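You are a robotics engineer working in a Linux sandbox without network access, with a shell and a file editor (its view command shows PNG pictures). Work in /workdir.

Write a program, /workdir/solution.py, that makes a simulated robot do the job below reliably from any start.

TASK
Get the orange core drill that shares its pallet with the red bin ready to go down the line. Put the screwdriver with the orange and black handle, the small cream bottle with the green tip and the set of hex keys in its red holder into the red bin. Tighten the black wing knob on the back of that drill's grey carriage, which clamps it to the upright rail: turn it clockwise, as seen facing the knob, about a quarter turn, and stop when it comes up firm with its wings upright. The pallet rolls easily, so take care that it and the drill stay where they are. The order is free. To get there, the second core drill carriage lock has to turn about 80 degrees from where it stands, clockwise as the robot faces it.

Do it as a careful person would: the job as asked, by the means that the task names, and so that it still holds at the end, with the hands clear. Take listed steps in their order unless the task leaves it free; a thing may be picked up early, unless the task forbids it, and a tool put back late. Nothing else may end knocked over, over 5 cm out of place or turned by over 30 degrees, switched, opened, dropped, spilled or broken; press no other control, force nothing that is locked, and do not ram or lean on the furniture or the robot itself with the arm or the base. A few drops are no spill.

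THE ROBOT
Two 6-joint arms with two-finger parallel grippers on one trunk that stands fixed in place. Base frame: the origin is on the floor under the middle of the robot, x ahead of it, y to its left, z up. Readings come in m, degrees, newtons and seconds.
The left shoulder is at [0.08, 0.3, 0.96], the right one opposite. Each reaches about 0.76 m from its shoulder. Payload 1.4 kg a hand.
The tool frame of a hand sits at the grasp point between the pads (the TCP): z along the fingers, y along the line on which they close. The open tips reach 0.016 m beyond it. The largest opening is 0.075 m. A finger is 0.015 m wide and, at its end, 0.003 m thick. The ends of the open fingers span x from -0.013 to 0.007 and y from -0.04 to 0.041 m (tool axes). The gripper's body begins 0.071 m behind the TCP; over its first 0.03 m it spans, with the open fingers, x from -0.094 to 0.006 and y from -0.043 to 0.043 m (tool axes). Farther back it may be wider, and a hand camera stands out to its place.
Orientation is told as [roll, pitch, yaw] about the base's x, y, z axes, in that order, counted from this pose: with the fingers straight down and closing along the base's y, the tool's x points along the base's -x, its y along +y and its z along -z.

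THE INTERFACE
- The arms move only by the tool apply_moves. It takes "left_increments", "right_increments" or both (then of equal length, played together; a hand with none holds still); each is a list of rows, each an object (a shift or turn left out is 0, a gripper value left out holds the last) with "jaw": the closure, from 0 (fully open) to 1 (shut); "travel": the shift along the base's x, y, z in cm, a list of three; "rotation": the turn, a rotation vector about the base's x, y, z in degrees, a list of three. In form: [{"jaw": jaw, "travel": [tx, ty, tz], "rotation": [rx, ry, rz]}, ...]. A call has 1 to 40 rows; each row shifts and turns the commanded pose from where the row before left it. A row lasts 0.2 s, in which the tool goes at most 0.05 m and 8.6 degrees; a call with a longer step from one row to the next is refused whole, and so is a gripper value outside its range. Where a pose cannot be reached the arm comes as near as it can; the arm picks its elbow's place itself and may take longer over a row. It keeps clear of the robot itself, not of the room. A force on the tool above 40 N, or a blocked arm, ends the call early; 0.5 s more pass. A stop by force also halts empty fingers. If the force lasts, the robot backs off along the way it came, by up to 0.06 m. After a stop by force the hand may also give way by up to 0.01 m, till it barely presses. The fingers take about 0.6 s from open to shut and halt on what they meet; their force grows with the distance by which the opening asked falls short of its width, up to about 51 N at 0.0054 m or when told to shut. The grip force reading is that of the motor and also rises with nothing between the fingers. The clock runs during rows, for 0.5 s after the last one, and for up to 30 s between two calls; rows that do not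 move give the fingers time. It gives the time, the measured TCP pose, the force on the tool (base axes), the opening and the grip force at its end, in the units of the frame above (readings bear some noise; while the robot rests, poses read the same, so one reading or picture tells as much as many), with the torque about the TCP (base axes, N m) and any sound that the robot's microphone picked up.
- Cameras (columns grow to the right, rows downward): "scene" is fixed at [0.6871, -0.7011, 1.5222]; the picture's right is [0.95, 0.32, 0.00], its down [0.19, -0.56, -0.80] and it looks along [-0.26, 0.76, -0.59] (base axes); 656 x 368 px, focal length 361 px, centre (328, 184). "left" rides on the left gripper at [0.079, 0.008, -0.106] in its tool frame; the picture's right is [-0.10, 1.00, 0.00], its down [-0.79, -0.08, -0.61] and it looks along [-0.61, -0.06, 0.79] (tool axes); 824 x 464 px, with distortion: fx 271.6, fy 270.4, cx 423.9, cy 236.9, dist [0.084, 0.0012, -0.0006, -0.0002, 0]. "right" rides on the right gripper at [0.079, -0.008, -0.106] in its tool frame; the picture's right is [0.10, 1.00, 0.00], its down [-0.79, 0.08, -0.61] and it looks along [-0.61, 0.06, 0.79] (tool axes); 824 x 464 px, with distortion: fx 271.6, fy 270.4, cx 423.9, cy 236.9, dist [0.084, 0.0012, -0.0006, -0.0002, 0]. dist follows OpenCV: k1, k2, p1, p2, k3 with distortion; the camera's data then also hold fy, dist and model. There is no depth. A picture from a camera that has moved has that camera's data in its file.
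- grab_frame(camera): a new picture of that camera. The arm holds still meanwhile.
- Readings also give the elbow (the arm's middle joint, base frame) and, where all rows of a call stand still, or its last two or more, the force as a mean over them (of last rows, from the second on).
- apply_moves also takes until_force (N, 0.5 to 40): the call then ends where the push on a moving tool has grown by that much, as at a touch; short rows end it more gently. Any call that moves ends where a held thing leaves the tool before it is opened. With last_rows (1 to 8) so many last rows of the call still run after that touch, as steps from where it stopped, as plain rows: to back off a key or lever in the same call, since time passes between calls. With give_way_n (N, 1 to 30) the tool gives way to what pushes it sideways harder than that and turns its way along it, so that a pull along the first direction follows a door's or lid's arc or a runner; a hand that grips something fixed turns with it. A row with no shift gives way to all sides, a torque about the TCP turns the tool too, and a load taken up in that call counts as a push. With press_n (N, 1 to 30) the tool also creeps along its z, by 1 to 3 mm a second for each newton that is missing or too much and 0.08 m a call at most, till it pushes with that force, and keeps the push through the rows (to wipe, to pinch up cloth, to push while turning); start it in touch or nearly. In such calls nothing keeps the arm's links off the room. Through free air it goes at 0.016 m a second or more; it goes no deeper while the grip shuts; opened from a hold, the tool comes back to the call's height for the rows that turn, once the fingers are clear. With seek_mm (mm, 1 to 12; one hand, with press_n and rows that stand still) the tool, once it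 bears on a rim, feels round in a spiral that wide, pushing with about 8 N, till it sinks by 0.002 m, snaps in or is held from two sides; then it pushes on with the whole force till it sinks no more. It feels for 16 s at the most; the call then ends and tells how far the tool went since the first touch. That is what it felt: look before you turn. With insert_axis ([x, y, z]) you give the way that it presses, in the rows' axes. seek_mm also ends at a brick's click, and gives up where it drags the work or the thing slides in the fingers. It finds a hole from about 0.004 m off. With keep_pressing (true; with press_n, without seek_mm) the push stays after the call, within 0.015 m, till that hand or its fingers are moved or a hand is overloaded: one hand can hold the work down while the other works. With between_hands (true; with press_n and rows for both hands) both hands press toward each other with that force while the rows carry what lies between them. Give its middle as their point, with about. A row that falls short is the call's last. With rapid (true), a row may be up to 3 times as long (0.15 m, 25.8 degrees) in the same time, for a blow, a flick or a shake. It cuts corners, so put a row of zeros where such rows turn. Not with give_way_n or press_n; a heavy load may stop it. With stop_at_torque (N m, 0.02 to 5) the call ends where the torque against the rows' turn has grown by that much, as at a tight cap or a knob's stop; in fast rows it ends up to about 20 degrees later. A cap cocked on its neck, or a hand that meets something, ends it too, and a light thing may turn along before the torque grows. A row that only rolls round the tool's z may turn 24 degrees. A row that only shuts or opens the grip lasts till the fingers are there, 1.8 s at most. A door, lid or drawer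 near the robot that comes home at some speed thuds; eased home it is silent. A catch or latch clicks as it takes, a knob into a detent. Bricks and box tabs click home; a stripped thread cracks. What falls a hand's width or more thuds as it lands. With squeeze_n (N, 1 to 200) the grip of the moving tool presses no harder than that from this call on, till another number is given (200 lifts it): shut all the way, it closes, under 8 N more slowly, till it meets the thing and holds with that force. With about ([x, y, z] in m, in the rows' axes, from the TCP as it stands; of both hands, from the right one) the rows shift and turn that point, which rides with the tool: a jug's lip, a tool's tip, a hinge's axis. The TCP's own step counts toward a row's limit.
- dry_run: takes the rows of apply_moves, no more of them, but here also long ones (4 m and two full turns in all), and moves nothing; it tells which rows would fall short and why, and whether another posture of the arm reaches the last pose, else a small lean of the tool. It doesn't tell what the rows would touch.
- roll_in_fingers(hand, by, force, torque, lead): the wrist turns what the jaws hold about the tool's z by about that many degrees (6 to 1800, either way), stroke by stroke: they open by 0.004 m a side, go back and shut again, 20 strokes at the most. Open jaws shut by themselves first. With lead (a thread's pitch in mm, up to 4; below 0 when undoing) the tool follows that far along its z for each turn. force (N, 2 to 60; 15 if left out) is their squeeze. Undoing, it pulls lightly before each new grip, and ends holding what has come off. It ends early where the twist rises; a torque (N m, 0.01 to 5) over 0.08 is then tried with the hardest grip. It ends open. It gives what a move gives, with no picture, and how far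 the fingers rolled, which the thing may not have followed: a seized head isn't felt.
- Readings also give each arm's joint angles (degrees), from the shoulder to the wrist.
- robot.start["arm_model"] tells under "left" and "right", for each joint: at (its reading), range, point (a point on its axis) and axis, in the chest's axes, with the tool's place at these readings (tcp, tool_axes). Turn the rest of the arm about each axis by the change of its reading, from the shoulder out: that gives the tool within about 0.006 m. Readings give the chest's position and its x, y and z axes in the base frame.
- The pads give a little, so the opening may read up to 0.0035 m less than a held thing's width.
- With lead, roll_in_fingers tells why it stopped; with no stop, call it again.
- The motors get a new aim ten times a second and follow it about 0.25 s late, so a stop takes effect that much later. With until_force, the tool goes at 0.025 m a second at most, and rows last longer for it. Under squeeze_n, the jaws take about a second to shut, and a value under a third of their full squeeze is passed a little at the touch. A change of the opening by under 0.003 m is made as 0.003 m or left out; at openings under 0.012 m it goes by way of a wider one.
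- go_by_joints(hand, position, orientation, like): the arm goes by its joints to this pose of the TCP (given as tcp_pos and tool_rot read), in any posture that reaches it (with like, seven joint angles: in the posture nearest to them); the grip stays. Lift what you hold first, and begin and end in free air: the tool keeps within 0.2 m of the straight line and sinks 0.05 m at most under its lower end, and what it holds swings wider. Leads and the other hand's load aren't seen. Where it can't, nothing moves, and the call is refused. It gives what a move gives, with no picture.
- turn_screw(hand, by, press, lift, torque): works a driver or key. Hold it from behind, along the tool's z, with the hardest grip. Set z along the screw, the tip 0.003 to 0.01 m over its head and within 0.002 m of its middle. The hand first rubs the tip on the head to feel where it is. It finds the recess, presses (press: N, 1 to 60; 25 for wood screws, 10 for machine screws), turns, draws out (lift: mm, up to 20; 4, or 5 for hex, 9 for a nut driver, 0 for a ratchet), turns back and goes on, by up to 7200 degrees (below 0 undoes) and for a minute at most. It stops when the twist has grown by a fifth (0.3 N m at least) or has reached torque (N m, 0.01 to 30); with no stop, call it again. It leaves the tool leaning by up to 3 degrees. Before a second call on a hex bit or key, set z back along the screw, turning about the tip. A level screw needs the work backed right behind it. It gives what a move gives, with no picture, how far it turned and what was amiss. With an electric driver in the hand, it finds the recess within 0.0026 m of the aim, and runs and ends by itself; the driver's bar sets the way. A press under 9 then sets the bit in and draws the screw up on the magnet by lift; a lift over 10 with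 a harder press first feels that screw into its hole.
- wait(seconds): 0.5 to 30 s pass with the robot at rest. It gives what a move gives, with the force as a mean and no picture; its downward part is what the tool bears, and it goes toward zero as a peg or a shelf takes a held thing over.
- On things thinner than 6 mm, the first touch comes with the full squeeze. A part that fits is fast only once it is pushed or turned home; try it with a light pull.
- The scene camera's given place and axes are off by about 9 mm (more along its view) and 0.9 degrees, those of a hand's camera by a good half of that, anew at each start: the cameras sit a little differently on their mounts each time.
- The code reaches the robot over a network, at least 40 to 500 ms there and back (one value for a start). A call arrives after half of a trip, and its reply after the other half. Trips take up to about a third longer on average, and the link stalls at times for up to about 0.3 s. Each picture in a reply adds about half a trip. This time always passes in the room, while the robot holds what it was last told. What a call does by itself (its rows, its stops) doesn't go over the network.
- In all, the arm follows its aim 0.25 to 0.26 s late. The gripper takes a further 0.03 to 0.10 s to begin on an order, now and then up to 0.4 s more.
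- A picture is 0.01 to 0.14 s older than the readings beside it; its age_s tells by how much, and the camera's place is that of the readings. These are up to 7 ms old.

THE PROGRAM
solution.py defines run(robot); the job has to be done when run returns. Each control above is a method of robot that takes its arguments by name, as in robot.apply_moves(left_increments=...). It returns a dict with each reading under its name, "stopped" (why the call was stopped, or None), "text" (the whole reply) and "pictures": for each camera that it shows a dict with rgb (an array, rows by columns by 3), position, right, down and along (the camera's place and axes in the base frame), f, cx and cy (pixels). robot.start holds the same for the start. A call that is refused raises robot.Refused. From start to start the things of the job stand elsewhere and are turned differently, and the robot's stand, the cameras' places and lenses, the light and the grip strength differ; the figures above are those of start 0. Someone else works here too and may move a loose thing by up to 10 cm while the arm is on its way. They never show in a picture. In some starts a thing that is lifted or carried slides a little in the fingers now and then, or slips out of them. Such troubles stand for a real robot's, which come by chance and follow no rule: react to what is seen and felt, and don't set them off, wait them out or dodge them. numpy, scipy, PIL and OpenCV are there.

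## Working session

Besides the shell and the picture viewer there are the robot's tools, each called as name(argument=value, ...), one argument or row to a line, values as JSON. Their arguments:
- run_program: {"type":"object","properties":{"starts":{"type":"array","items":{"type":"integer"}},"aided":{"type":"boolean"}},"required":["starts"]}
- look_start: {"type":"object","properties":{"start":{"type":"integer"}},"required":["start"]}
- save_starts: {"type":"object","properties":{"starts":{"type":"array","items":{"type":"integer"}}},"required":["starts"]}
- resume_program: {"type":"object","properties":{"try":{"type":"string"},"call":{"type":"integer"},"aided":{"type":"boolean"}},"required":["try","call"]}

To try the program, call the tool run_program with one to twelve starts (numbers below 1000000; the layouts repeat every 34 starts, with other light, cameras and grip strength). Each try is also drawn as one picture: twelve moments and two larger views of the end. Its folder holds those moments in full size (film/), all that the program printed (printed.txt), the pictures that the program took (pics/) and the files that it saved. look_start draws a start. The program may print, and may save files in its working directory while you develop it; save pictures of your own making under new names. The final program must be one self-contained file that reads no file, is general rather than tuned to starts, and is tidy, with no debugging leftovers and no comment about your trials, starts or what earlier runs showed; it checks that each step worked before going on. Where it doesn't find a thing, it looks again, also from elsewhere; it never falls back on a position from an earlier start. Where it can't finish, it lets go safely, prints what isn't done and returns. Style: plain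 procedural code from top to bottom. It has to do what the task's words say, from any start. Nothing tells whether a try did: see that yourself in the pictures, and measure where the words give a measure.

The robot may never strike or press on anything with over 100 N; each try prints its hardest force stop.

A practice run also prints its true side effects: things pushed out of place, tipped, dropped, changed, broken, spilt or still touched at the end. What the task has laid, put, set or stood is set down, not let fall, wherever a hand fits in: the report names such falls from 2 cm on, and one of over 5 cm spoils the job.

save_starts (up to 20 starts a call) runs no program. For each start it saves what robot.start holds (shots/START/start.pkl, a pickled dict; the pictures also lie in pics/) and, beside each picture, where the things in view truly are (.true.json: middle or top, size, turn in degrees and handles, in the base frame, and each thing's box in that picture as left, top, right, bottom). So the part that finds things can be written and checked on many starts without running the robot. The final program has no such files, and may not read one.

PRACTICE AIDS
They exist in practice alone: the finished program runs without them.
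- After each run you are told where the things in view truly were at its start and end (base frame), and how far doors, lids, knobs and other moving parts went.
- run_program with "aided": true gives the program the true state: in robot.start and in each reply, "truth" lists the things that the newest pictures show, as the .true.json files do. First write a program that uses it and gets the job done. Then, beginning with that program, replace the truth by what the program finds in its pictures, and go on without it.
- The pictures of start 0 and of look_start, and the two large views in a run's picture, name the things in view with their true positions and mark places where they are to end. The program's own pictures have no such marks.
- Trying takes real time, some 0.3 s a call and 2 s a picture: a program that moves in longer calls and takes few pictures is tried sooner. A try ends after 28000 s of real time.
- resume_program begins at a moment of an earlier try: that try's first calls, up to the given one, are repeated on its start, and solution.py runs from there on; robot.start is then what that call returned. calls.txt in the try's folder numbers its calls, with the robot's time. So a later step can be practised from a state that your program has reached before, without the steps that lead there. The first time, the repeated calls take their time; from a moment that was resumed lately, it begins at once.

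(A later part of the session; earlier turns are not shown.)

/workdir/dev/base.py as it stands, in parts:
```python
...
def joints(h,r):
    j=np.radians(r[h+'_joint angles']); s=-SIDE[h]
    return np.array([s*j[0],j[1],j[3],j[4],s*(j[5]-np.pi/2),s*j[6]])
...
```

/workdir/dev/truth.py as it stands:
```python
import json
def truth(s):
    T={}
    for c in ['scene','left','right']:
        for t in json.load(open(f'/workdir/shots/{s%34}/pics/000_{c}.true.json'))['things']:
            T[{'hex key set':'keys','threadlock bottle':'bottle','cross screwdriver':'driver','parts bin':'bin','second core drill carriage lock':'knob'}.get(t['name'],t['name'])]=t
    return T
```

```bash
cd /workdir; df -h . | tail -1; mkdir -p src
cat > src/10_geometry.py <<'E'
"""Puts the screwdriver, the hex keys and the bottle into the red bin, and tightens the wing knob.

The arms' readings are some degrees off, so the program first calibrates them by matching the
texture of the pallet's mat between its pictures. Things are found by fitting painted shapes to
those pictures. Each thing is then gripped, carried and set down, by way of a second place on the
pallet where one hand can't do it all. Lengths are in m and angles in radians; a pose is a 4 x 4
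matrix, and most functions take a stack of poses as well as a single one.
"""
from types import SimpleNamespace

import cv2
import numpy as np
from numpy.linalg import inv, norm
from scipy.spatial.transform import Rotation

X, Y, Z = np.eye(3)
DEG = np.pi / 180
rng = np.random.default_rng(0)


# ---------------------------------------------------------------- poses

def turn(vector):
    """The rotation matrix of a rotation vector."""
    vector = np.array(vector, float)
    return Rotation.from_rotvec(vector.reshape(-1, 3)).as_matrix().reshape(vector.shape + (3,))


def about(axis, angle):
    return turn(np.multiply.outer(angle, axis))


def frame(position=(0, 0, 0), axes=np.eye(3)):
    position = np.asarray(position, float)
    pose = np.zeros(np.broadcast_shapes(position.shape[:-1], axes.shape[:-2]) + (4, 4))
    pose[..., :3, :3], pose[..., :3, 3], pose[..., 3, 3] = axes, position, 1
    return pose


def nudged(pose, step):
    """The pose shifted by step[:3] and turned about its own origin by step[3:]."""
    return frame(pose[..., :3, 3] + step[..., :3], turn(step[..., 3:]) @ pose[..., :3, :3])


def difference(new, old):
    """The step that nudges old onto new."""
    axes = new[..., :3, :3] @ old[..., :3, :3].swapaxes(-1, -2)
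    spin = Rotation.from_matrix(axes.reshape(-1, 3, 3)).as_rotvec().reshape(axes.shape[:-1])
    return np.concatenate([new[..., :3, 3] - old[..., :3, 3], spin], -1)


def placed(pose, points):
    """Points of the pose's own frame, in the frame around it."""
    return points @ pose[..., :3, :3].swapaxes(-1, -2) + pose[..., None, :3, 3]


def unit(vector):
    return vector / np.maximum(norm(vector, axis=-1, keepdims=True), 1e-9)


def swing(old, new):
    """The shortest turn that takes the direction old to new."""
    return about(unit(np.cross(old, new)), np.arccos(np.clip(unit(old) @ unit(new), -1, 1)))


def hand_axes(heading, tilt, roll=0.0):
    """The tool's axes with the fingers tilted from straight down toward a heading."""
    return about(Z, heading) @ about(Y, np.pi - tilt) @ about(Z, roll)


# ---------------------------------------------------------------- the arms

HANDS = {"left": 1, "right": -1}
SHOULDER, UPPER_ARM, WRIST = 0.02, 0.264, 0.074
FOREARM = np.array([-0.06, 0, 0.245])
WRIST_TO_TCP = np.array([0.044, 0, 0.1663])
STRAIGHT_ELBOW = np.arctan2(-FOREARM[0], FOREARM[2])
LOWEST = np.array([-148, -88, 20, -88, -88, -118]) * DEG
HIGHEST = np.array([148, 118, 175, 88, 88, 118]) * DEG
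FULL_OPENING = 0.075

# What may be amiss with an arm: six joint offsets, then the shift and turn of its camera's
# mount and of its base. These are their usual sizes, and that of the play in each picture.
FLAW_SIZE = np.r_[np.array([0.5, 0.7, 0.5, 2.3, 2.0, 2.3]) * DEG,
                  [0.004] * 3, [0.45 * DEG] * 3, [0.006] * 3, [0.8 * DEG] * 3]
PLAY_SIZE = 0.12 * DEG
NO_FLAWS = np.zeros(18)


def arm_base(hand, flaws):
    middle = np.array([0.5, 0, 0.75])
    return nudged(frame(middle), flaws[..., 12:]) @ frame([0.06, 0.3 * HANDS[hand], 0.96] - middle)


def arm_frames(hand, flaws, joints):
    """The poses of the elbow, the wrist and the tool at these joint readings."""
    a = np.moveaxis(joints + flaws[..., :6], -1, 0)
    shoulder = (arm_base(hand, flaws) @ frame(axes=about(Z, a[0]))
                @ frame(SHOULDER * X, about(Y, a[1])))
    elbow = shoulder @ frame(UPPER_ARM * Z, about(Y, a[2]))
    wrist = elbow @ frame(FOREARM, about(Y, a[3]))
    tool = wrist @ frame(WRIST * Z, about(X, a[4]) @ about(Z, a[5])) @ frame(WRIST_TO_TCP)
    return elbow, wrist, tool


def tool_pose(hand, flaws, joints):
    return arm_frames(hand, flaws, joints)[2]


def joints_for(hand, flaws, tool):
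    """The joint readings that put the tool there; out of reach, the elbow comes out straight."""
    hub = inv(arm_base(hand, flaws)) @ tool @ frame(-WRIST_TO_TCP)
    x, y, z = np.moveaxis(hub[..., :3, 3], -1, 0)
    heading = np.arctan2(y, x)
    axes = about(Z, -heading) @ hub[..., :3, :3]
    pitch = np.arctan2(axes[..., 0, 2], axes[..., 2, 2]) % (2 * np.pi)
    sideways = np.arcsin(np.clip(-axes[..., 1, 2], -1, 1))
    roll = np.arctan2(axes[..., 1, 0], axes[..., 1, 1])
    out, up = np.hypot(x, y) - SHOULDER - WRIST * np.sin(pitch), z - WRIST * np.cos(pitch)
    fore = norm(FOREARM)
    bend = np.arccos(np.clip((out**2 + up**2 - UPPER_ARM**2 - fore**2) / (2 * UPPER_ARM * fore), -1, 1))
    lift = np.arctan2(out, up) - np.arctan2(fore * np.sin(bend), UPPER_ARM + fore * np.cos(bend))
    elbow = bend + STRAIGHT_ELBOW
    return np.stack([heading, lift, elbow, pitch - lift - elbow, sideways, roll], -1) - flaws[:6]


# One finger's edges as seen from its pad, and balls (x, y, z, radius) that cover the rest.
FINGER = np.array([[x, y, z] for z, back, thick in (
    (0.016, -0.009, 0.003), (0.003, -0.018, 0.005), (-0.012, -0.028, 0.008), (-0.025, -0.040, 0.013),
    (-0.038, -0.053, 0.019), (-0.052, -0.068, 0.024), (-0.071, -0.088, 0.024))
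    for x, y in ((0.006, 0), (0.006, thick), (back / 2, thick * 0.8), (back, 0.002))])
PALM = np.array([[x, y, -0.081, 0.02] for x in (-0.076, -0.044, -0.012) for y in (-0.028, 0, 0.028)]
                + [[-0.044, 0, z, 0.036] for z in (-0.115, -0.14, -0.17)]
                + [[x, 0, -0.122, 0.009] for x in (0.0, 0.018, 0.036, 0.054, 0.07)]
                + [[0.088, 0, -0.117, 0.022]])
WRIST_BALLS = np.array([[0, 0, 0, 0.048], [-0.03, 0, 0.035, 0.035], [-0.065, 0, 0.07, 0.042]])
FOREARM_BALLS = np.array([[0, 0, 0, 0.055]] + [[-0.06, 0, z, 0.04] for z in (0.06, 0.12, 0.18)])
ARM_RADII = np.r_[np.zeros(2 * len(FINGER)), PALM[:, 3], WRIST_BALLS[:, 3], FOREARM_BALLS[:, 3]]


def finger_points(opening):
    """Both fingers' edges in the tool's frame."""
    finger = FINGER + np.multiply.outer(np.asarray(opening) / 2, Y)[..., None, :]
    return np.concatenate([finger, finger * [1, -1, 1]], -2)


def arm_points(hand, flaws, joints, opening):
    """The middles of the balls of ARM_RADII."""
    elbow, wrist, tool = arm_frames(hand, flaws, joints)
    return np.concatenate([placed(tool, finger_points(opening)), placed(tool, PALM[:, :3]),
                           placed(wrist, WRIST_BALLS[:, :3]), placed(elbow, FOREARM_BALLS[:, :3])], -2)


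E
cat > src/20_things.py <<'E'
# ---------------------------------------------------------------- the things

MAT_Z = 0.72
BIN_SIZE = np.array([0.2, 0.14, 0.07])
BIN_WALL = 0.003
BIN_ROOM = BIN_SIZE[:2] / 2 - BIN_WALL
KNOB_HEIGHT = 0.374
TO_PUT_AWAY = ("screwdriver", "hex keys", "bottle")

# What a pixel can look like, and how well each paint (a row) agrees with that.
DARK, GREY, PALE, RED, BIN_RED, ORANGE, YELLOW, GREEN, TEAL, BLUE = range(10)
PLASTIC, HOLDER, KEYS, HANDLE, RUBBER, STEEL, CREAM, NOZZLE, CASTING, BLACK = range(10)
AGREEMENT = np.array([
    [-1.0, -0.8, -0.1, 1.0, 1.0, 0.0, 0.0, -0.2, -0.7, -0.2],
    [-1.0, -0.8, -0.3, 1.0, 0.0, 0.0, -0.2, -0.3, -0.7, -0.3],
    [-0.6, 0.0, 0.6, -0.6, -0.6, 0.5, 1.0, 0.8, 0.3, 1.0],
    [-0.8, -0.7, 0.0, -0.4, -0.6, 1.0, 0.6, -0.2, -0.7, -0.3],
    [0.0, 0.0, -0.1, -0.2, -0.3, -0.4, -0.3, -0.1, -0.3, -0.3],
    [-0.2, 0.6, 1.0, -0.2, -0.2, -0.2, -0.2, -0.2, -0.2, 0.0],
    [-1.0, -0.1, 1.0, -0.7, -0.7, 0.0, 0.2, -0.3, -0.7, -0.3],
    [-0.8, -0.8, -0.5, -0.8, -0.8, -0.8, -0.5, 1.0, 0.3, -0.8],
    [-0.7, 0.7, 1.0, -0.1, -0.1, -0.1, 0.0, -0.1, -0.7, 0.0],
    [1.0, 1.0, 1.0, 0.0, 0.0, 0.0, 0.0, 0.0, 0.0, 0.0]], np.float32)


def round_skin(profile, step):
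    """Rows of point, normal and paint on a shape turned about x, from (x, radius, paint) in mm."""
    rows = []
    for (x0, r0, paint), (x1, r1, _) in zip(profile, profile[1:]):
        slant = np.hypot(x1 - x0, r1 - r0)
        i = np.arange(int(np.pi * (r0 + r1) * slant / step**2) + 1)
        share = (i + 0.5) / len(i)
        if r0 != r1:
            share = (np.sqrt(r0**2 + share * (r1**2 - r0**2)) - r0) / (r1 - r0)
        outward = np.c_[0 * i, np.cos(2.39996 * i), np.sin(2.39996 * i)]
        points = np.outer(x0 + share * (x1 - x0), X) + outward * (r0 + share * (r1 - r0))[:, None]
        rows.append(np.c_[points / 1000, (outward * (x1 - x0) + X * (r0 - r1)) / slant, 0 * i + paint])
    return np.vstack(rows)


def box_skin(middle, size, paint, step, faces=(X, Y, Z, -X, -Y, -Z)):
    """Rows of point, normal and paint on the faces of a box given in mm."""
    rows = []
    for face in faces:
        axis = np.abs(face).argmax()
        i = np.arange(int(np.prod(size) / size[axis] / step**2) + 1)
        spread = np.roll(np.c_[0 * i, (i + 0.5) / len(i) - 0.5, i * 0.618034 % 1 - 0.5], axis, 1)
        rows.append(np.c_[((spread + face / 2) * size + middle) / 1000, np.tile([*face, paint], (len(i), 1))])
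    return np.vstack(rows)


# Each thing's long axis is its x. skin: its look; solids: boxes (middle, half size, rounding) that
# it fills; cue: the paint and the colours to seek it by; rests: the ways it can lie, as it is
# best set down first; span: where along x to grip it.
LYING, STANDING, ON_ITS_SIDE = np.eye(3), about(Y, -np.pi / 2), about(X, np.pi / 2)
THINGS = {
    "bin": SimpleNamespace(
        skin=box_skin((0, 0, 0), BIN_SIZE * 1000, PLASTIC, 8),
        solids=[((0, 0, 0), BIN_SIZE / 2, 0)],
        cue=(PLASTIC, [RED, BIN_RED]), rests=[LYING]),
    "drill": SimpleNamespace(
        skin=np.vstack([box_skin((116, 0, 20), (176, 150, 24), CASTING, 10),
                        box_skin((68, 0, 58), (70, 66, 52), CASTING, 10, (X, Y, -X, -Y)),
                        box_skin((62, 0, 160), (48, 48, 152), CASTING, 10, (X, Y, -X, -Y))]
                       + [box_skin((34, y, 15), (28, 28, 30), CASTING, 10) for y in (-67, 67)]),
        solids=[((0.116, 0, 0.04), (0.085, 0.07, 0.028), 0.015), ((0.065, 0, 0.4), (0.04, 0.033, 0.42), 0),
                ((0.09, 0.012, KNOB_HEIGHT), (0.07, 0.055, 0.095), 0), ((0.23, 0, 0.4), (0.11, 0.08, 0.24), 0),
                ((0.006, 0, KNOB_HEIGHT), (0.016, 0.019, 0.019), 0)],
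        cue=(CASTING, [GREY, PALE]), rests=[LYING]),
    "bottle": SimpleNamespace(
        skin=round_skin([(-62.5, 0, CREAM), (-62.5, 19, CREAM), (14, 19, CREAM), (26, 8, NOZZLE),
                         (62.5, 3, NOZZLE), (62.5, 0, NOZZLE)], 4),
        solids=[((-0.021, 0, 0), (0.029, 0.003, 0.003), 0.016), ((0.04, 0, 0), (0.017, 0, 0), 0.007)],
        cue=(NOZZLE, [GREEN]), rests=[STANDING, LYING], span=(-0.025, 0.006), squeeze=25),
    "hex keys": SimpleNamespace(
        skin=np.vstack([box_skin((0, 0, 0), (105, 36, 28), HOLDER, 3.5, (Y, -Y)),
                        box_skin((-10, 0, 0), (74, 28, 22), KEYS, 3.5, (Z, -Z))]
                       + [box_skin((0, y, 0), (105, 4, 28), HOLDER, 3.5, (X, Z, -X, -Z)) for y in (-16, 16)]),
        solids=[((0, 0, 0), (0.0525, 0.018, 0.014), 0)],
        cue=(KEYS, [RED, YELLOW, BLUE]), rests=[LYING, ON_ITS_SIDE], span=(-0.04, 0.04), squeeze=40),
    "screwdriver": SimpleNamespace(
        skin=round_skin([(-102, 0, HANDLE), (-101, 9, HANDLE), (-93, 15, HANDLE), (-83, 16, RUBBER),
                         (-55, 15.5, RUBBER), (-25, 13, HANDLE), (-2, 13.5, HANDLE), (2, 9, HANDLE),
                         (3, 2.7, STEEL), (89, 2.7, RUBBER), (102, 1, RUBBER)], 3),
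        solids=[((-0.05, 0, 0), (0.037, 0, 0), 0.0165), ((0.05, 0, 0), (0.05, 0, 0), 0.003)],
        cue=(HANDLE, [ORANGE]), rests=[LYING], span=(-0.078, -0.035), squeeze=40),
}
KNOB_SKIN = box_skin((0, 0, 0), (16, 36, 6), BLACK, 1.5)


def outline(name):
    """A few well spread points of a thing's surface, in its own frame."""
    points = THINGS[name].skin[:, :3]
    chosen = [points[:, 0].argmax()]
    apart = norm(points - points[chosen[0]], axis=1)
    while apart.max() > 0.011:
        chosen.append(apart.argmax())
        apart = np.minimum(apart, norm(points - points[chosen[-1]], axis=1))
    return points[chosen]


OUTLINE = {name: outline(name) for name in TO_PUT_AWAY}


def extent(name, axes):
    """The lowest and highest coordinates of a thing's surface about its origin, turned so."""
    points = THINGS[name].skin[:, :3] @ axes.swapaxes(-1, -2)
    return points.min(-2), points.max(-2)


def solids(name, pose):
    return [(pose @ frame(middle), np.array(half), rounding) for middle, half, rounding in THINGS[name].solids]


def bin_walls(pose, thickness):
    """The bin's four walls as solids, grown outward to this thickness."""
    walls = []
    for axis in (0, 1):
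        half = np.r_[BIN_ROOM + thickness, BIN_SIZE[2] / 2]
        half[axis] = thickness / 2
        for side in (-1, 1):
            walls.append((pose @ frame(np.eye(3)[axis] * side * (BIN_ROOM[axis] + thickness / 2)), half, 0))
    return walls


def distance(points, boxes):
    """How far each point is from the nearest solid."""
    flat = points.reshape(-1, 3).T.astype(np.float32)
    nearest = np.ones(flat.shape[1], np.float32)
    for pose, half, rounding in boxes:
        back = inv(pose).astype(np.float32)
        outside = np.maximum(np.abs(back[:3, :3] @ flat + back[:3, 3:]) - np.float32(half)[:, None], 0)
        nearest = np.minimum(nearest, np.sqrt((outside * outside).sum(0)) - rounding)
    return nearest.reshape(points.shape[:-1])


def hidden(eye, points, boxes):
    """Whether a solid lies between the eye and each point."""
    blocked = np.zeros(len(points), bool)
    for pose, half, rounding in boxes:
        start = placed(inv(pose), eye[None])
        way = placed(inv(pose), points) - start + 1e-9
        ends = (np.multiply.outer([-1, 1], half + rounding)[:, None] - start) / way
        enter, leave = ends.min(0).max(-1), ends.max(0).min(-1)
        blocked |= (enter < leave) & (enter < 1) & (leave > 0)
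    return blocked


def over_bin(job, pose):
    """Whether a pose's origin is within the bin's walls, at any height."""
    return bool(np.all(np.abs((inv(job.pose["bin"]) @ pose)[:2, 3]) < BIN_ROOM))


def in_bin(job, name):
    """Whether a thing is known to be down in the bin with no part of it over a wall."""
    if name in job.lost or name == job.held:
        return False
    points = placed(inv(job.pose["bin"]) @ job.pose[name], OUTLINE[name])
    return bool(np.all(np.abs(points[:, :2]) < BIN_SIZE[:2] / 2 + 0.004) and points[:, 2].min() < 0.01)


E
cat > src/40_planning.py <<'E'
# ---------------------------------------------------------------- choosing grips and places

HOVER = 0.09
RELEASE_GAP = 0.006
RELAY_COST = 2.0
PARKED = np.array([25, 10, 105, 45, 0, 0]) * DEG


def obstacles(job, hand, without=(), into_bin=False):
    """The solids that a hand has to keep clear of, the other arm included."""
    boxes = []
    for name, pose in job.pose.items():
        if name == "bin" and into_bin:
            boxes += bin_walls(pose, 0.025)
        elif name not in without and name != job.held:
            boxes += solids(name, pose)
    other = "left" if hand == "right" else "right"
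    elbow, _, tool = arm_frames(other, job.flaws[other], job.joints[other])
    return boxes + [(tool @ frame([-0.01, 0, -0.125]), np.array([0.125, 0.055, 0.145]), 0),
                    (elbow @ frame([-0.04, 0, 0.12]), np.array([0, 0, 0.14]), 0.06)]


def tightness(margin, ample, least):
    """A cost that is 1 at an ample margin, grows as the margin shrinks, and is endless under the least."""
    return np.where(margin > least, (ample / np.maximum(margin, least))**2, np.inf)


def joint_cost(joints):
    margin = np.minimum(joints - LOWEST, HIGHEST - joints) * [1, 1, 0.4, 1, 1, 1]
    return tightness(margin.min(-1), 7 * DEG, 2.5 * DEG)


def arm_clearance(job, hand, joints, opening, boxes):
    """How near the arm comes to the solids or the mat; the fingers may come close to the mat."""
    points = arm_points(hand, job.flaws[hand], joints, opening)
    over_mat = points[..., 2] - MAT_Z + np.where(ARM_RADII > 0, -0.004, 0.012)
    return (np.minimum(distance(points, boxes), over_mat) - ARM_RADII).min(-1)


def raised(tool, height):
    """The tool lifted as straight up as it can go with a thing staying between its fingers."""
    across = tool[..., :3, 1]
    return frame(tool[..., :3, 3] + unit(Z - across * across[..., 2:]) * height, tool[..., :3, :3])


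def visit_cost(job, hand, tools, openings, boxes, cost, tries=1500):
    """The given costs plus that of coming down to each tool pose; only the most hopeful are tried."""
    low = joints_for(hand, job.flaws[hand], tools)
    high = joints_for(hand, job.flaws[hand], raised(tools, HOVER))
    cost = cost + np.maximum(joint_cost(low), joint_cost(high))
    tried = np.argsort(cost + rng.uniform(0, 3, len(cost)))[:tries]
    tried = tried[np.isfinite(cost[tried])]
    total = np.full(len(cost), np.inf)
    if len(tried):
        room = np.minimum(arm_clearance(job, hand, low[tried], openings[tried], boxes),
                          arm_clearance(job, hand, high[tried], openings[tried], boxes) - 0.006)
        total[tried] = cost[tried] + tightness(room, 0.007, 0.002)
    return total


def seated(in_hand):
    """Where a thing lies in the tool's frame once the shutting fingers have squared and centred it."""
    axis = in_hand[..., :3, 0]
    along = -(in_hand[..., :3, 3] * axis).sum(-1, keepdims=True)
    pinched = (in_hand[..., :3, 3] + along * axis) * [1, 0, 1]
    square = unit(axis * [1, 0, 1])
    return frame(pinched - along * square, turn(np.cross(axis, square)) @ in_hand[..., :3, :3])


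def sample_grips(name, pose, count):
    """Random ways to grip a thing: its pose in the tool's frame, its width, the opening and a cost."""
    thing, axis = THINGS[name], pose[:3, 0]
    along, tilt = rng.uniform(*thing.span, count), rng.uniform(-35, 75, count) * DEG
    if axis[2] > 0.7:
        axes, cost = hand_axes(rng.uniform(-np.pi, np.pi, count), tilt), 0
    else:
        awry = rng.random(count) < 0.4
        skew = rng.uniform(-30, 30, count) * DEG * awry
        lean = rng.uniform(-1, 1, count) * (6 if name == "hex keys" else 16) * DEG * awry
        heading = np.arctan2(axis[1], axis[0]) + np.pi * rng.integers(2, size=count) + skew
        axes = about(Z, heading) @ about(X, lean) @ about(Y, np.pi - tilt)
        cost = (skew / (12 * DEG))**2 + (lean / (12 * DEG))**2
    level = swing(axis, Z) @ pose[:3, :3] if axis[2] > 0.7 else about(Z, -np.arctan2(axis[1], axis[0])) @ pose[:3, :3]
    low, high = extent(name, level)
    width = np.full(count, high[1] - low[1])
    opening = np.minimum(width + 2 * rng.choice([0.007, 0.011, 0.016], count), FULL_OPENING)
    tools = frame(pose[:3, 3] + np.outer(along, axis) + 0.003 * axes[..., 0], axes)
    floor = pose[2, 3] + extent(name, pose[:3, :3])[0][2]
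    rise = np.maximum(floor + 0.003 - placed(tools, finger_points(opening))[..., 2].min(-1), 0)
    tools = raised(tools, rise[:, None])
    own = solids(name, pose)
    room = np.minimum(distance(placed(tools, finger_points(opening)), own).min(-1),
                      (distance(placed(tools, PALM[:, :3]), own) - PALM[:, 3]).min(-1))
    cost = (cost + tightness(room, 0.006, 0.003) + (rise / 0.009)**4 + (tilt / (80 * DEG))**2
            + ((along - np.mean(thing.span)) / 0.03)**2)
    return SimpleNamespace(grip=inv(tools) @ pose, width=width, opening=opening, cost=cost)


def set_down_axes(name, pose):
    """The ways to set a thing down that now lies so, each with a cost."""
    axis = pose[:3, 0]
    flat = swing(axis, axis * [1, 1, 0]) @ pose[:3, :3]
    if name != "bottle":
        return [(flat, 0)]
    return [(swing(axis, Z) @ pose[:3, :3], 0)] + ([(flat, 6)] if axis[2] < 0.7 else [])


def sample_bin_spots(job, name, rests, count=1500):
    """Random poses for a thing down in the bin, clear of the walls and of what is in it, with costs."""
    spots, costs = [], []
    others = [box for other in TO_PUT_AWAY if other != name for box in solids(other, job.pose[other])]
    for rest, cost in rests:
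        axes = about(Z, np.arange(0, 360, 2) * DEG) @ rest
        pick = rng.integers(len(axes), size=3 * count)
        low, high = (end[pick] for end in extent(name, axes))
        slack = BIN_ROOM - (high - low)[:, :2] / 2
        off = rng.uniform(-1, 1, slack.shape) * np.maximum(slack - 0.005, 0)
        standing = abs(rest[2, 0]) > 0.7
        drop = rng.choice([0, 0, 0.008, 0.016, 0.034], len(pick)) * (not standing)
        height = BIN_WALL + 0.0015 - BIN_SIZE[2] / 2 - low[:, 2] + drop
        poses = job.pose["bin"] @ frame(np.c_[off - (high + low)[:, :2] / 2, height], axes[pick])
        room = np.minimum((slack - np.abs(off)).min(-1), distance(placed(poses, OUTLINE[name]), others).min(-1))
        spots.append(poses)
        costs.append(cost + tightness(room, 0.009, 0.002) + (drop / 0.008)**2)
    return fittest(np.concatenate(spots), np.concatenate(costs), count)


def sample_pallet_spots(job, name, rests, count=200):
    """Random poses for a thing on a free part of the pallet, with costs."""
    rest, cost = rests[0]
    corner, size = np.array([-0.235, -0.3]), np.array([0.3, 0.58])
    place = np.c_[corner + rng.random((8 * count, 2)) * size, np.zeros(8 * count)]
    height = 0.0015 - extent(name, rest)[0][2]
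    poses = job.pose["drill"] @ frame(place + height * Z, about(Z, rng.uniform(-np.pi, np.pi, len(place))) @ rest)
    points = placed(poses, OUTLINE[name])
    others = [box for other, pose in job.pose.items() if other != name for box in solids(other, pose)]
    to_edge = (placed(inv(job.pose["drill"]), points)[..., :2] - corner + 0.025).min((1, 2))
    room = np.minimum(distance(points, others).min(-1), to_edge)
    return fittest(poses, cost + tightness(room, 0.02, 0.01), count)


def fittest(poses, costs, count):
    keep = np.argsort(costs + rng.uniform(0, 2, len(costs)))[:count]
    keep = keep[np.isfinite(costs[keep])]
    return SimpleNamespace(pose=poses[keep], cost=costs[keep])


def pair_up(job, hand, name, grips, spots, into_bin, count=20000, tries=2000):
    """Random pairs of a grip and a spot, with the cost of both and of setting the thing down so."""
    usable = np.argsort(grips.cost)[:600]
    usable = usable[np.isfinite(grips.cost[usable])]
    if not len(usable) or not len(spots.cost):
        return np.zeros(1, int), np.zeros(1, int), np.full(1, np.inf)
    count = min(count, 4 * len(usable) * len(spots.cost))
    grip, spot = rng.choice(usable, count), rng.integers(len(spots.cost), size=count)
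    tools = spots.pose[spot] @ inv(seated(grips.grip))[grip]
    cost = visit_cost(job, hand, tools, grips.width[grip] + 2 * RELEASE_GAP, obstacles(job, hand, [name], into_bin),
                      grips.cost[grip] + spots.cost[spot], tries)
    return grip, spot, cost


def possible_picks(job, hand, name, without=()):
    """Random grips on a thing where it lies, with the cost of taking it so included."""
    pose = job.pose[name]
    grips = sample_grips(name, pose, 3000)
    boxes = obstacles(job, hand, [name, *without], over_bin(job, pose))
    grips.cost = visit_cost(job, hand, pose @ inv(grips.grip), grips.opening, boxes, grips.cost)
    return grips


def relay_spots(job, name, rests, bin_spots):
    """Spots on the pallet, each with the cost of getting the thing from there into the bin."""
    spots = sample_pallet_spots(job, name, rests)
    onward = 25 + 50 * norm(spots.pose[:, :2, 3] - job.pose["bin"][:2, 3], axis=1)
    for hand in HANDS:
        grips = sample_grips(name, frame(axes=rests[0][0]), 1000)
        grip, _, cost = pair_up(job, hand, name, grips, bin_spots, True)
        grips.cost = np.full(len(grips.cost), np.inf)
        np.minimum.at(grips.cost, grip, cost)
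        grips.cost[np.argsort(grips.cost)[80:]] = np.inf
        grips.width = grips.opening - 2 * RELEASE_GAP
        _, spot, cost = pair_up(job, hand, name, grips, spots, False, tries=4000)
        np.minimum.at(onward, spot, cost)
    spots.cost = spots.cost + onward + RELAY_COST * (1 + 2 * job.relays[name])
    return spots


def best_pair(job, name, picks, spots, into_bin):
    """The cheapest hand, grip and spot."""
    best = SimpleNamespace(cost=np.inf)
    for hand, grips in picks.items():
        grip, spot, cost = pair_up(job, hand, name, grips, spots, into_bin)
        i = cost.argmin()
        if cost[i] < best.cost:
            best = SimpleNamespace(name=name, hand=hand, grip=grips.grip[grip[i]], width=grips.width[grip[i]],
                                   opening=grips.opening[grip[i]], spot=spots.pose[spot[i]],
                                   into_bin=into_bin, cost=cost[i])
    return best


def plan_toward_bin(job, name, picks):
    """The best way to put a thing into the bin, or else to a spot from which that can be done."""
    rests = set_down_axes(name, job.pose[name])
    bin_spots = sample_bin_spots(job, name, rests)
    direct = best_pair(job, name, picks, bin_spots, True)
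    if direct.cost < 6:
        return direct
    relay = best_pair(job, name, picks, relay_spots(job, name, rests, bin_spots), False)
    return min(direct, relay, key=lambda plan: plan.cost)


def plan_aside(job, name, picks, away_from):
    """The best way to move a thing well away from another, and toward the bin."""
    spots = sample_pallet_spots(job, name, set_down_axes(name, job.pose[name]), 600)
    apart = distance(spots.pose[:, :3, 3], solids(away_from, job.pose[away_from]))
    near_bin = distance(spots.pose[:, :3, 3], solids("bin", job.pose["bin"]))
    spots.cost = spots.cost + tightness(apart, 0.12, 0.06) + tightness(near_bin, 0.05, 0.02) + 5 * near_bin
    return best_pair(job, name, picks, spots, False)


def plan_next(job, to_do):
    """The next thing to move, and how. The long screwdriver goes in first and the tall bottle last."""
    fallback = SimpleNamespace(cost=np.inf)
    for name in to_do:
        picks = {hand: possible_picks(job, hand, name) for hand in HANDS}
        ease = min(grips.cost.min() for grips in picks.values())
        for other in to_do if ease > 7 else ():
            if other == name or job.relays[other] > 2:
                continue
            if min(possible_picks(job, hand, name, [other]).cost.min() for hand in HANDS) < ease - 4:
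                aside = plan_aside(job, other, {hand: possible_picks(job, hand, other) for hand in HANDS}, name)
                if aside.cost < min(ease + 3, 25):
                    return aside
        plan = plan_toward_bin(job, name, picks)
        if plan.cost < 60:
            return plan
        fallback = min(fallback, plan, key=lambda plan: plan.cost)
    return fallback if np.isfinite(fallback.cost) else None


E
cat > dev/plantest.py <<'E'
import sys,time; sys.path.insert(0,'dev')
for f in ('10_geometry','20_things','40_planning'): exec(compile(open(f'src/{f}.py').read(),f,'exec'))
from truth import truth
def true_poses(s):
    T=truth(s); P={}
    for n,k in (('bin','bin'),('bottle','bottle'),('hex keys','keys'),('screwdriver','driver')):
        t=T[k]; R=about(Z,(t['yaw']+90*(n=='bin'))*DEG); P[n]=frame(t['centre'],R@STANDING if n=='bottle' else R)
    k=T['knob']['centre']; P['drill']=frame([k[0],k[1],MAT_Z],about(Z,0.02)); return P
def describe(job,p):
    tool=job.pose[p.name]@inv(p.grip); t2=p.spot@inv(seated(p.grip)); tilt=np.degrees(np.arctan2(-tool[2,0],-tool[2,2]))
    drop=p.spot[2,3]+extent(p.name,p.spot[:3,:3])[0][2]-MAT_Z
    return f"{p.name[:3]}{p.hand[0].upper()}>{'BIN' if p.into_bin else 'mat'} c{p.cost:.0f} t{tilt:.0f}"+(f' drop{drop*1000:.0f}' if drop>0.007 else '')
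if __name__=='__main__':
  for s in eval(sys.argv[1]):
    job=SimpleNamespace(pose=true_poses(s),lost=set(),held=None,flaws={h:NO_FLAWS for h in HANDS},joints={h:PARKED*[HANDS[h],1,1,1,1,1] for h in HANDS},relays={n:0 for n in TO_PUT_AWAY})
    o=[]; t=time.time()
    for k in range(10):
        todo=[n for n in TO_PUT_AWAY if not in_bin(job,n)]
        if not todo: break
        p=plan_next(job,todo)
        if p is None: o.append('STUCK'); break
        o.append(describe(job,p)); job.pose[p.name]=p.spot; job.relays[p.name]+=not p.into_bin
    print(s,f'{time.time()-t:.0f}s',' | '.join(o),flush=True)
E
export OMP_NUM_THREADS=1; (python3 dev/plantest.py 'range(0,34,2)' > out/p0.txt 2>&1 &  python3 dev/plantest.py 'range(1,34,2)' > out/p1.txt 2>&1; wait); sort -n out/p0.txt out/p1.txt
```

```text
/dev/vda        252G  2.0G   80G   3% /
0 2s scrR>mat c10 t38 | scrL>BIN c4 t27 | hexL>BIN c8 t-8 drop13 | botL>BIN c2 t39
1 1s scrL>BIN c5 t22 | hexL>BIN c8 t37 | botL>BIN c2 t47
2 2s scrR>mat c12 t-20 | scrR>BIN c13 t42 drop21 | botR>mat c3 t45 | hexL>BIN c13 t43 drop20 | botR>BIN c3 t51
3 2s scrR>BIN c8 t40 | hexR>mat c17 t43 | hexL>BIN c11 t44 drop13 | botR>BIN c3 t51
4 2s scrR>mat c43 t21 | scrL>BIN c9 t-7 | hexR>mat c13 t41 | hexL>BIN c7 t33 | botL>BIN c3 t52
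5 2s scrR>BIN c8 t29 drop13 | hexR>mat c13 t38 | hexL>BIN c13 t40 drop13 | botL>BIN c2 t29
6 2s scrR>mat c12 t41 | scrL>BIN c7 t29 drop12 | hexL>mat c36 t34 | hexL>mat c41 t36 | hexL>BIN c27 t36 drop38 | botL>BIN c4 t62
7 2s scrR>mat c13 t33 | scrL>BIN c6 t38 | hexL>BIN c7 t40 | botR>BIN c3 t50
8 1s scrR>BIN c7 t41 | hexR>BIN c13 t28 | botL>BIN c2 t39
9 2s scrR>mat c16 t20 | scrR>BIN c12 t38 drop21 | botR>BIN c2 t54 | STUCK
10 4s botR>mat c3 t48 | scrR>mat c47 t47 | scrR>mat c52 t45 | scrR>mat c58 t47 | scrR>mat c58 t42 | scrR>mat c60 t40 | hexL>BIN c2 t34 | botL>BIN c1 t46 | scrR>mat c45 t38 | scrL>BIN c21 t21 drop39
11 2s scrR>mat c15 t35 | scrR>BIN c15 t32 drop13 | hexR>BIN c28 t46 drop38 | botL>BIN c2 t29
12 1s scrR>BIN c8 t35 | hexL>BIN c9 t40 drop13 | botR>BIN c3 t47
13 1s scrR>BIN c5 t22 drop13 | hexR>BIN c10 t38 drop20 | botR>BIN c2 t38
14 2s scrR>mat c7 t7 | scrL>BIN c3 t25 | hexL>BIN c7 t15 | botL>BIN c2 t39
15 2s scrR>mat c12 t-25 | scrR>BIN c9 t32 drop21 | hexR>BIN c7 t44 | botR>BIN c3 t40
16 2s scrR>mat c9 t13 | scrL>BIN c5 t13 drop13 | hexL>BIN c8 t19 | botL>BIN c2 t42
17 2s scrR>mat c14 t35 | scrL>BIN c7 t32 | hexL>BIN c25 t46 drop38 | botL>BIN c5 t61
18 2s scrR>mat c10 t10 | scrL>BIN c6 t40 | hexL>BIN c9 t17 drop12 | botL>BIN c2 t42
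19 2s scrR>mat c11 t32 | scrL>BIN c6 t34 | hexL>BIN c15 t45 | botR>BIN c4 t60
20 2s scrR>mat c22 t6 | scrR>mat c13 t13 | scrL>BIN c6 t-7 | hexL>BIN c6 t4 | botL>BIN c2 t43
21 1s scrL>BIN c8 t39 drop13 | hexL>BIN c20 t49 drop20 | botR>BIN c2 t41
22 2s scrR>mat c8 t22 | scrL>BIN c4 t13 | hexL>BIN c6 t12 drop13 | botL>BIN c2 t43
23 1s scrR>BIN c6 t28 | hexL>BIN c5 t23 drop13 | botR>BIN c3 t53
24 2s scrR>mat c10 t27 | scrR>BIN c8 t28 drop13 | hexL>BIN c9 t27 drop13 | botL>BIN c3 t45
25 2s scrR>mat c42 t36 | scrR>mat c44 t44 | scrL>BIN c7 t31 | hexL>BIN c12 t20 drop13 | botL>BIN c1 t45
26 2s scrR>BIN c9 t39 | hexR>mat c12 t40 | hexL>BIN c9 t38 drop13 | botR>BIN c4 t55
27 2s scrR>mat c8 t17 | scrL>BIN c3 t24 | hexR>mat c14 t44 | hexL>BIN c10 t17 | botL>BIN c2 t36
28 2s scrR>mat c12 t10 | scrR>BIN c9 t44 drop13 | hexL>BIN c15 t30 | botL>BIN c2 t-20
29 1s scrR>mat c14 t43 | scrL>BIN c6 t20 | hexL>BIN c8 t29 drop12 | botL>BIN c2 t44
30 1s scrR>BIN c5 t22 drop13 | botL>mat c2 t56 | hexR>BIN c11 t22 | botL>BIN c2 t54
31 2s scrR>mat c6 t-4 | scrL>BIN c3 t20 | hexL>BIN c11 t28 | botL>BIN c2 t52
32 2s scrR>mat c11 t25 | scrR>BIN c10 t25 drop13 | hexL>BIN c10 t42 drop20 | botL>BIN c2 t29
33 1s scrR>mat c10 t31 | scrL>BIN c6 t15 | hexR>BIN c24 t43 drop38 | botL>BIN c2 t58
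```

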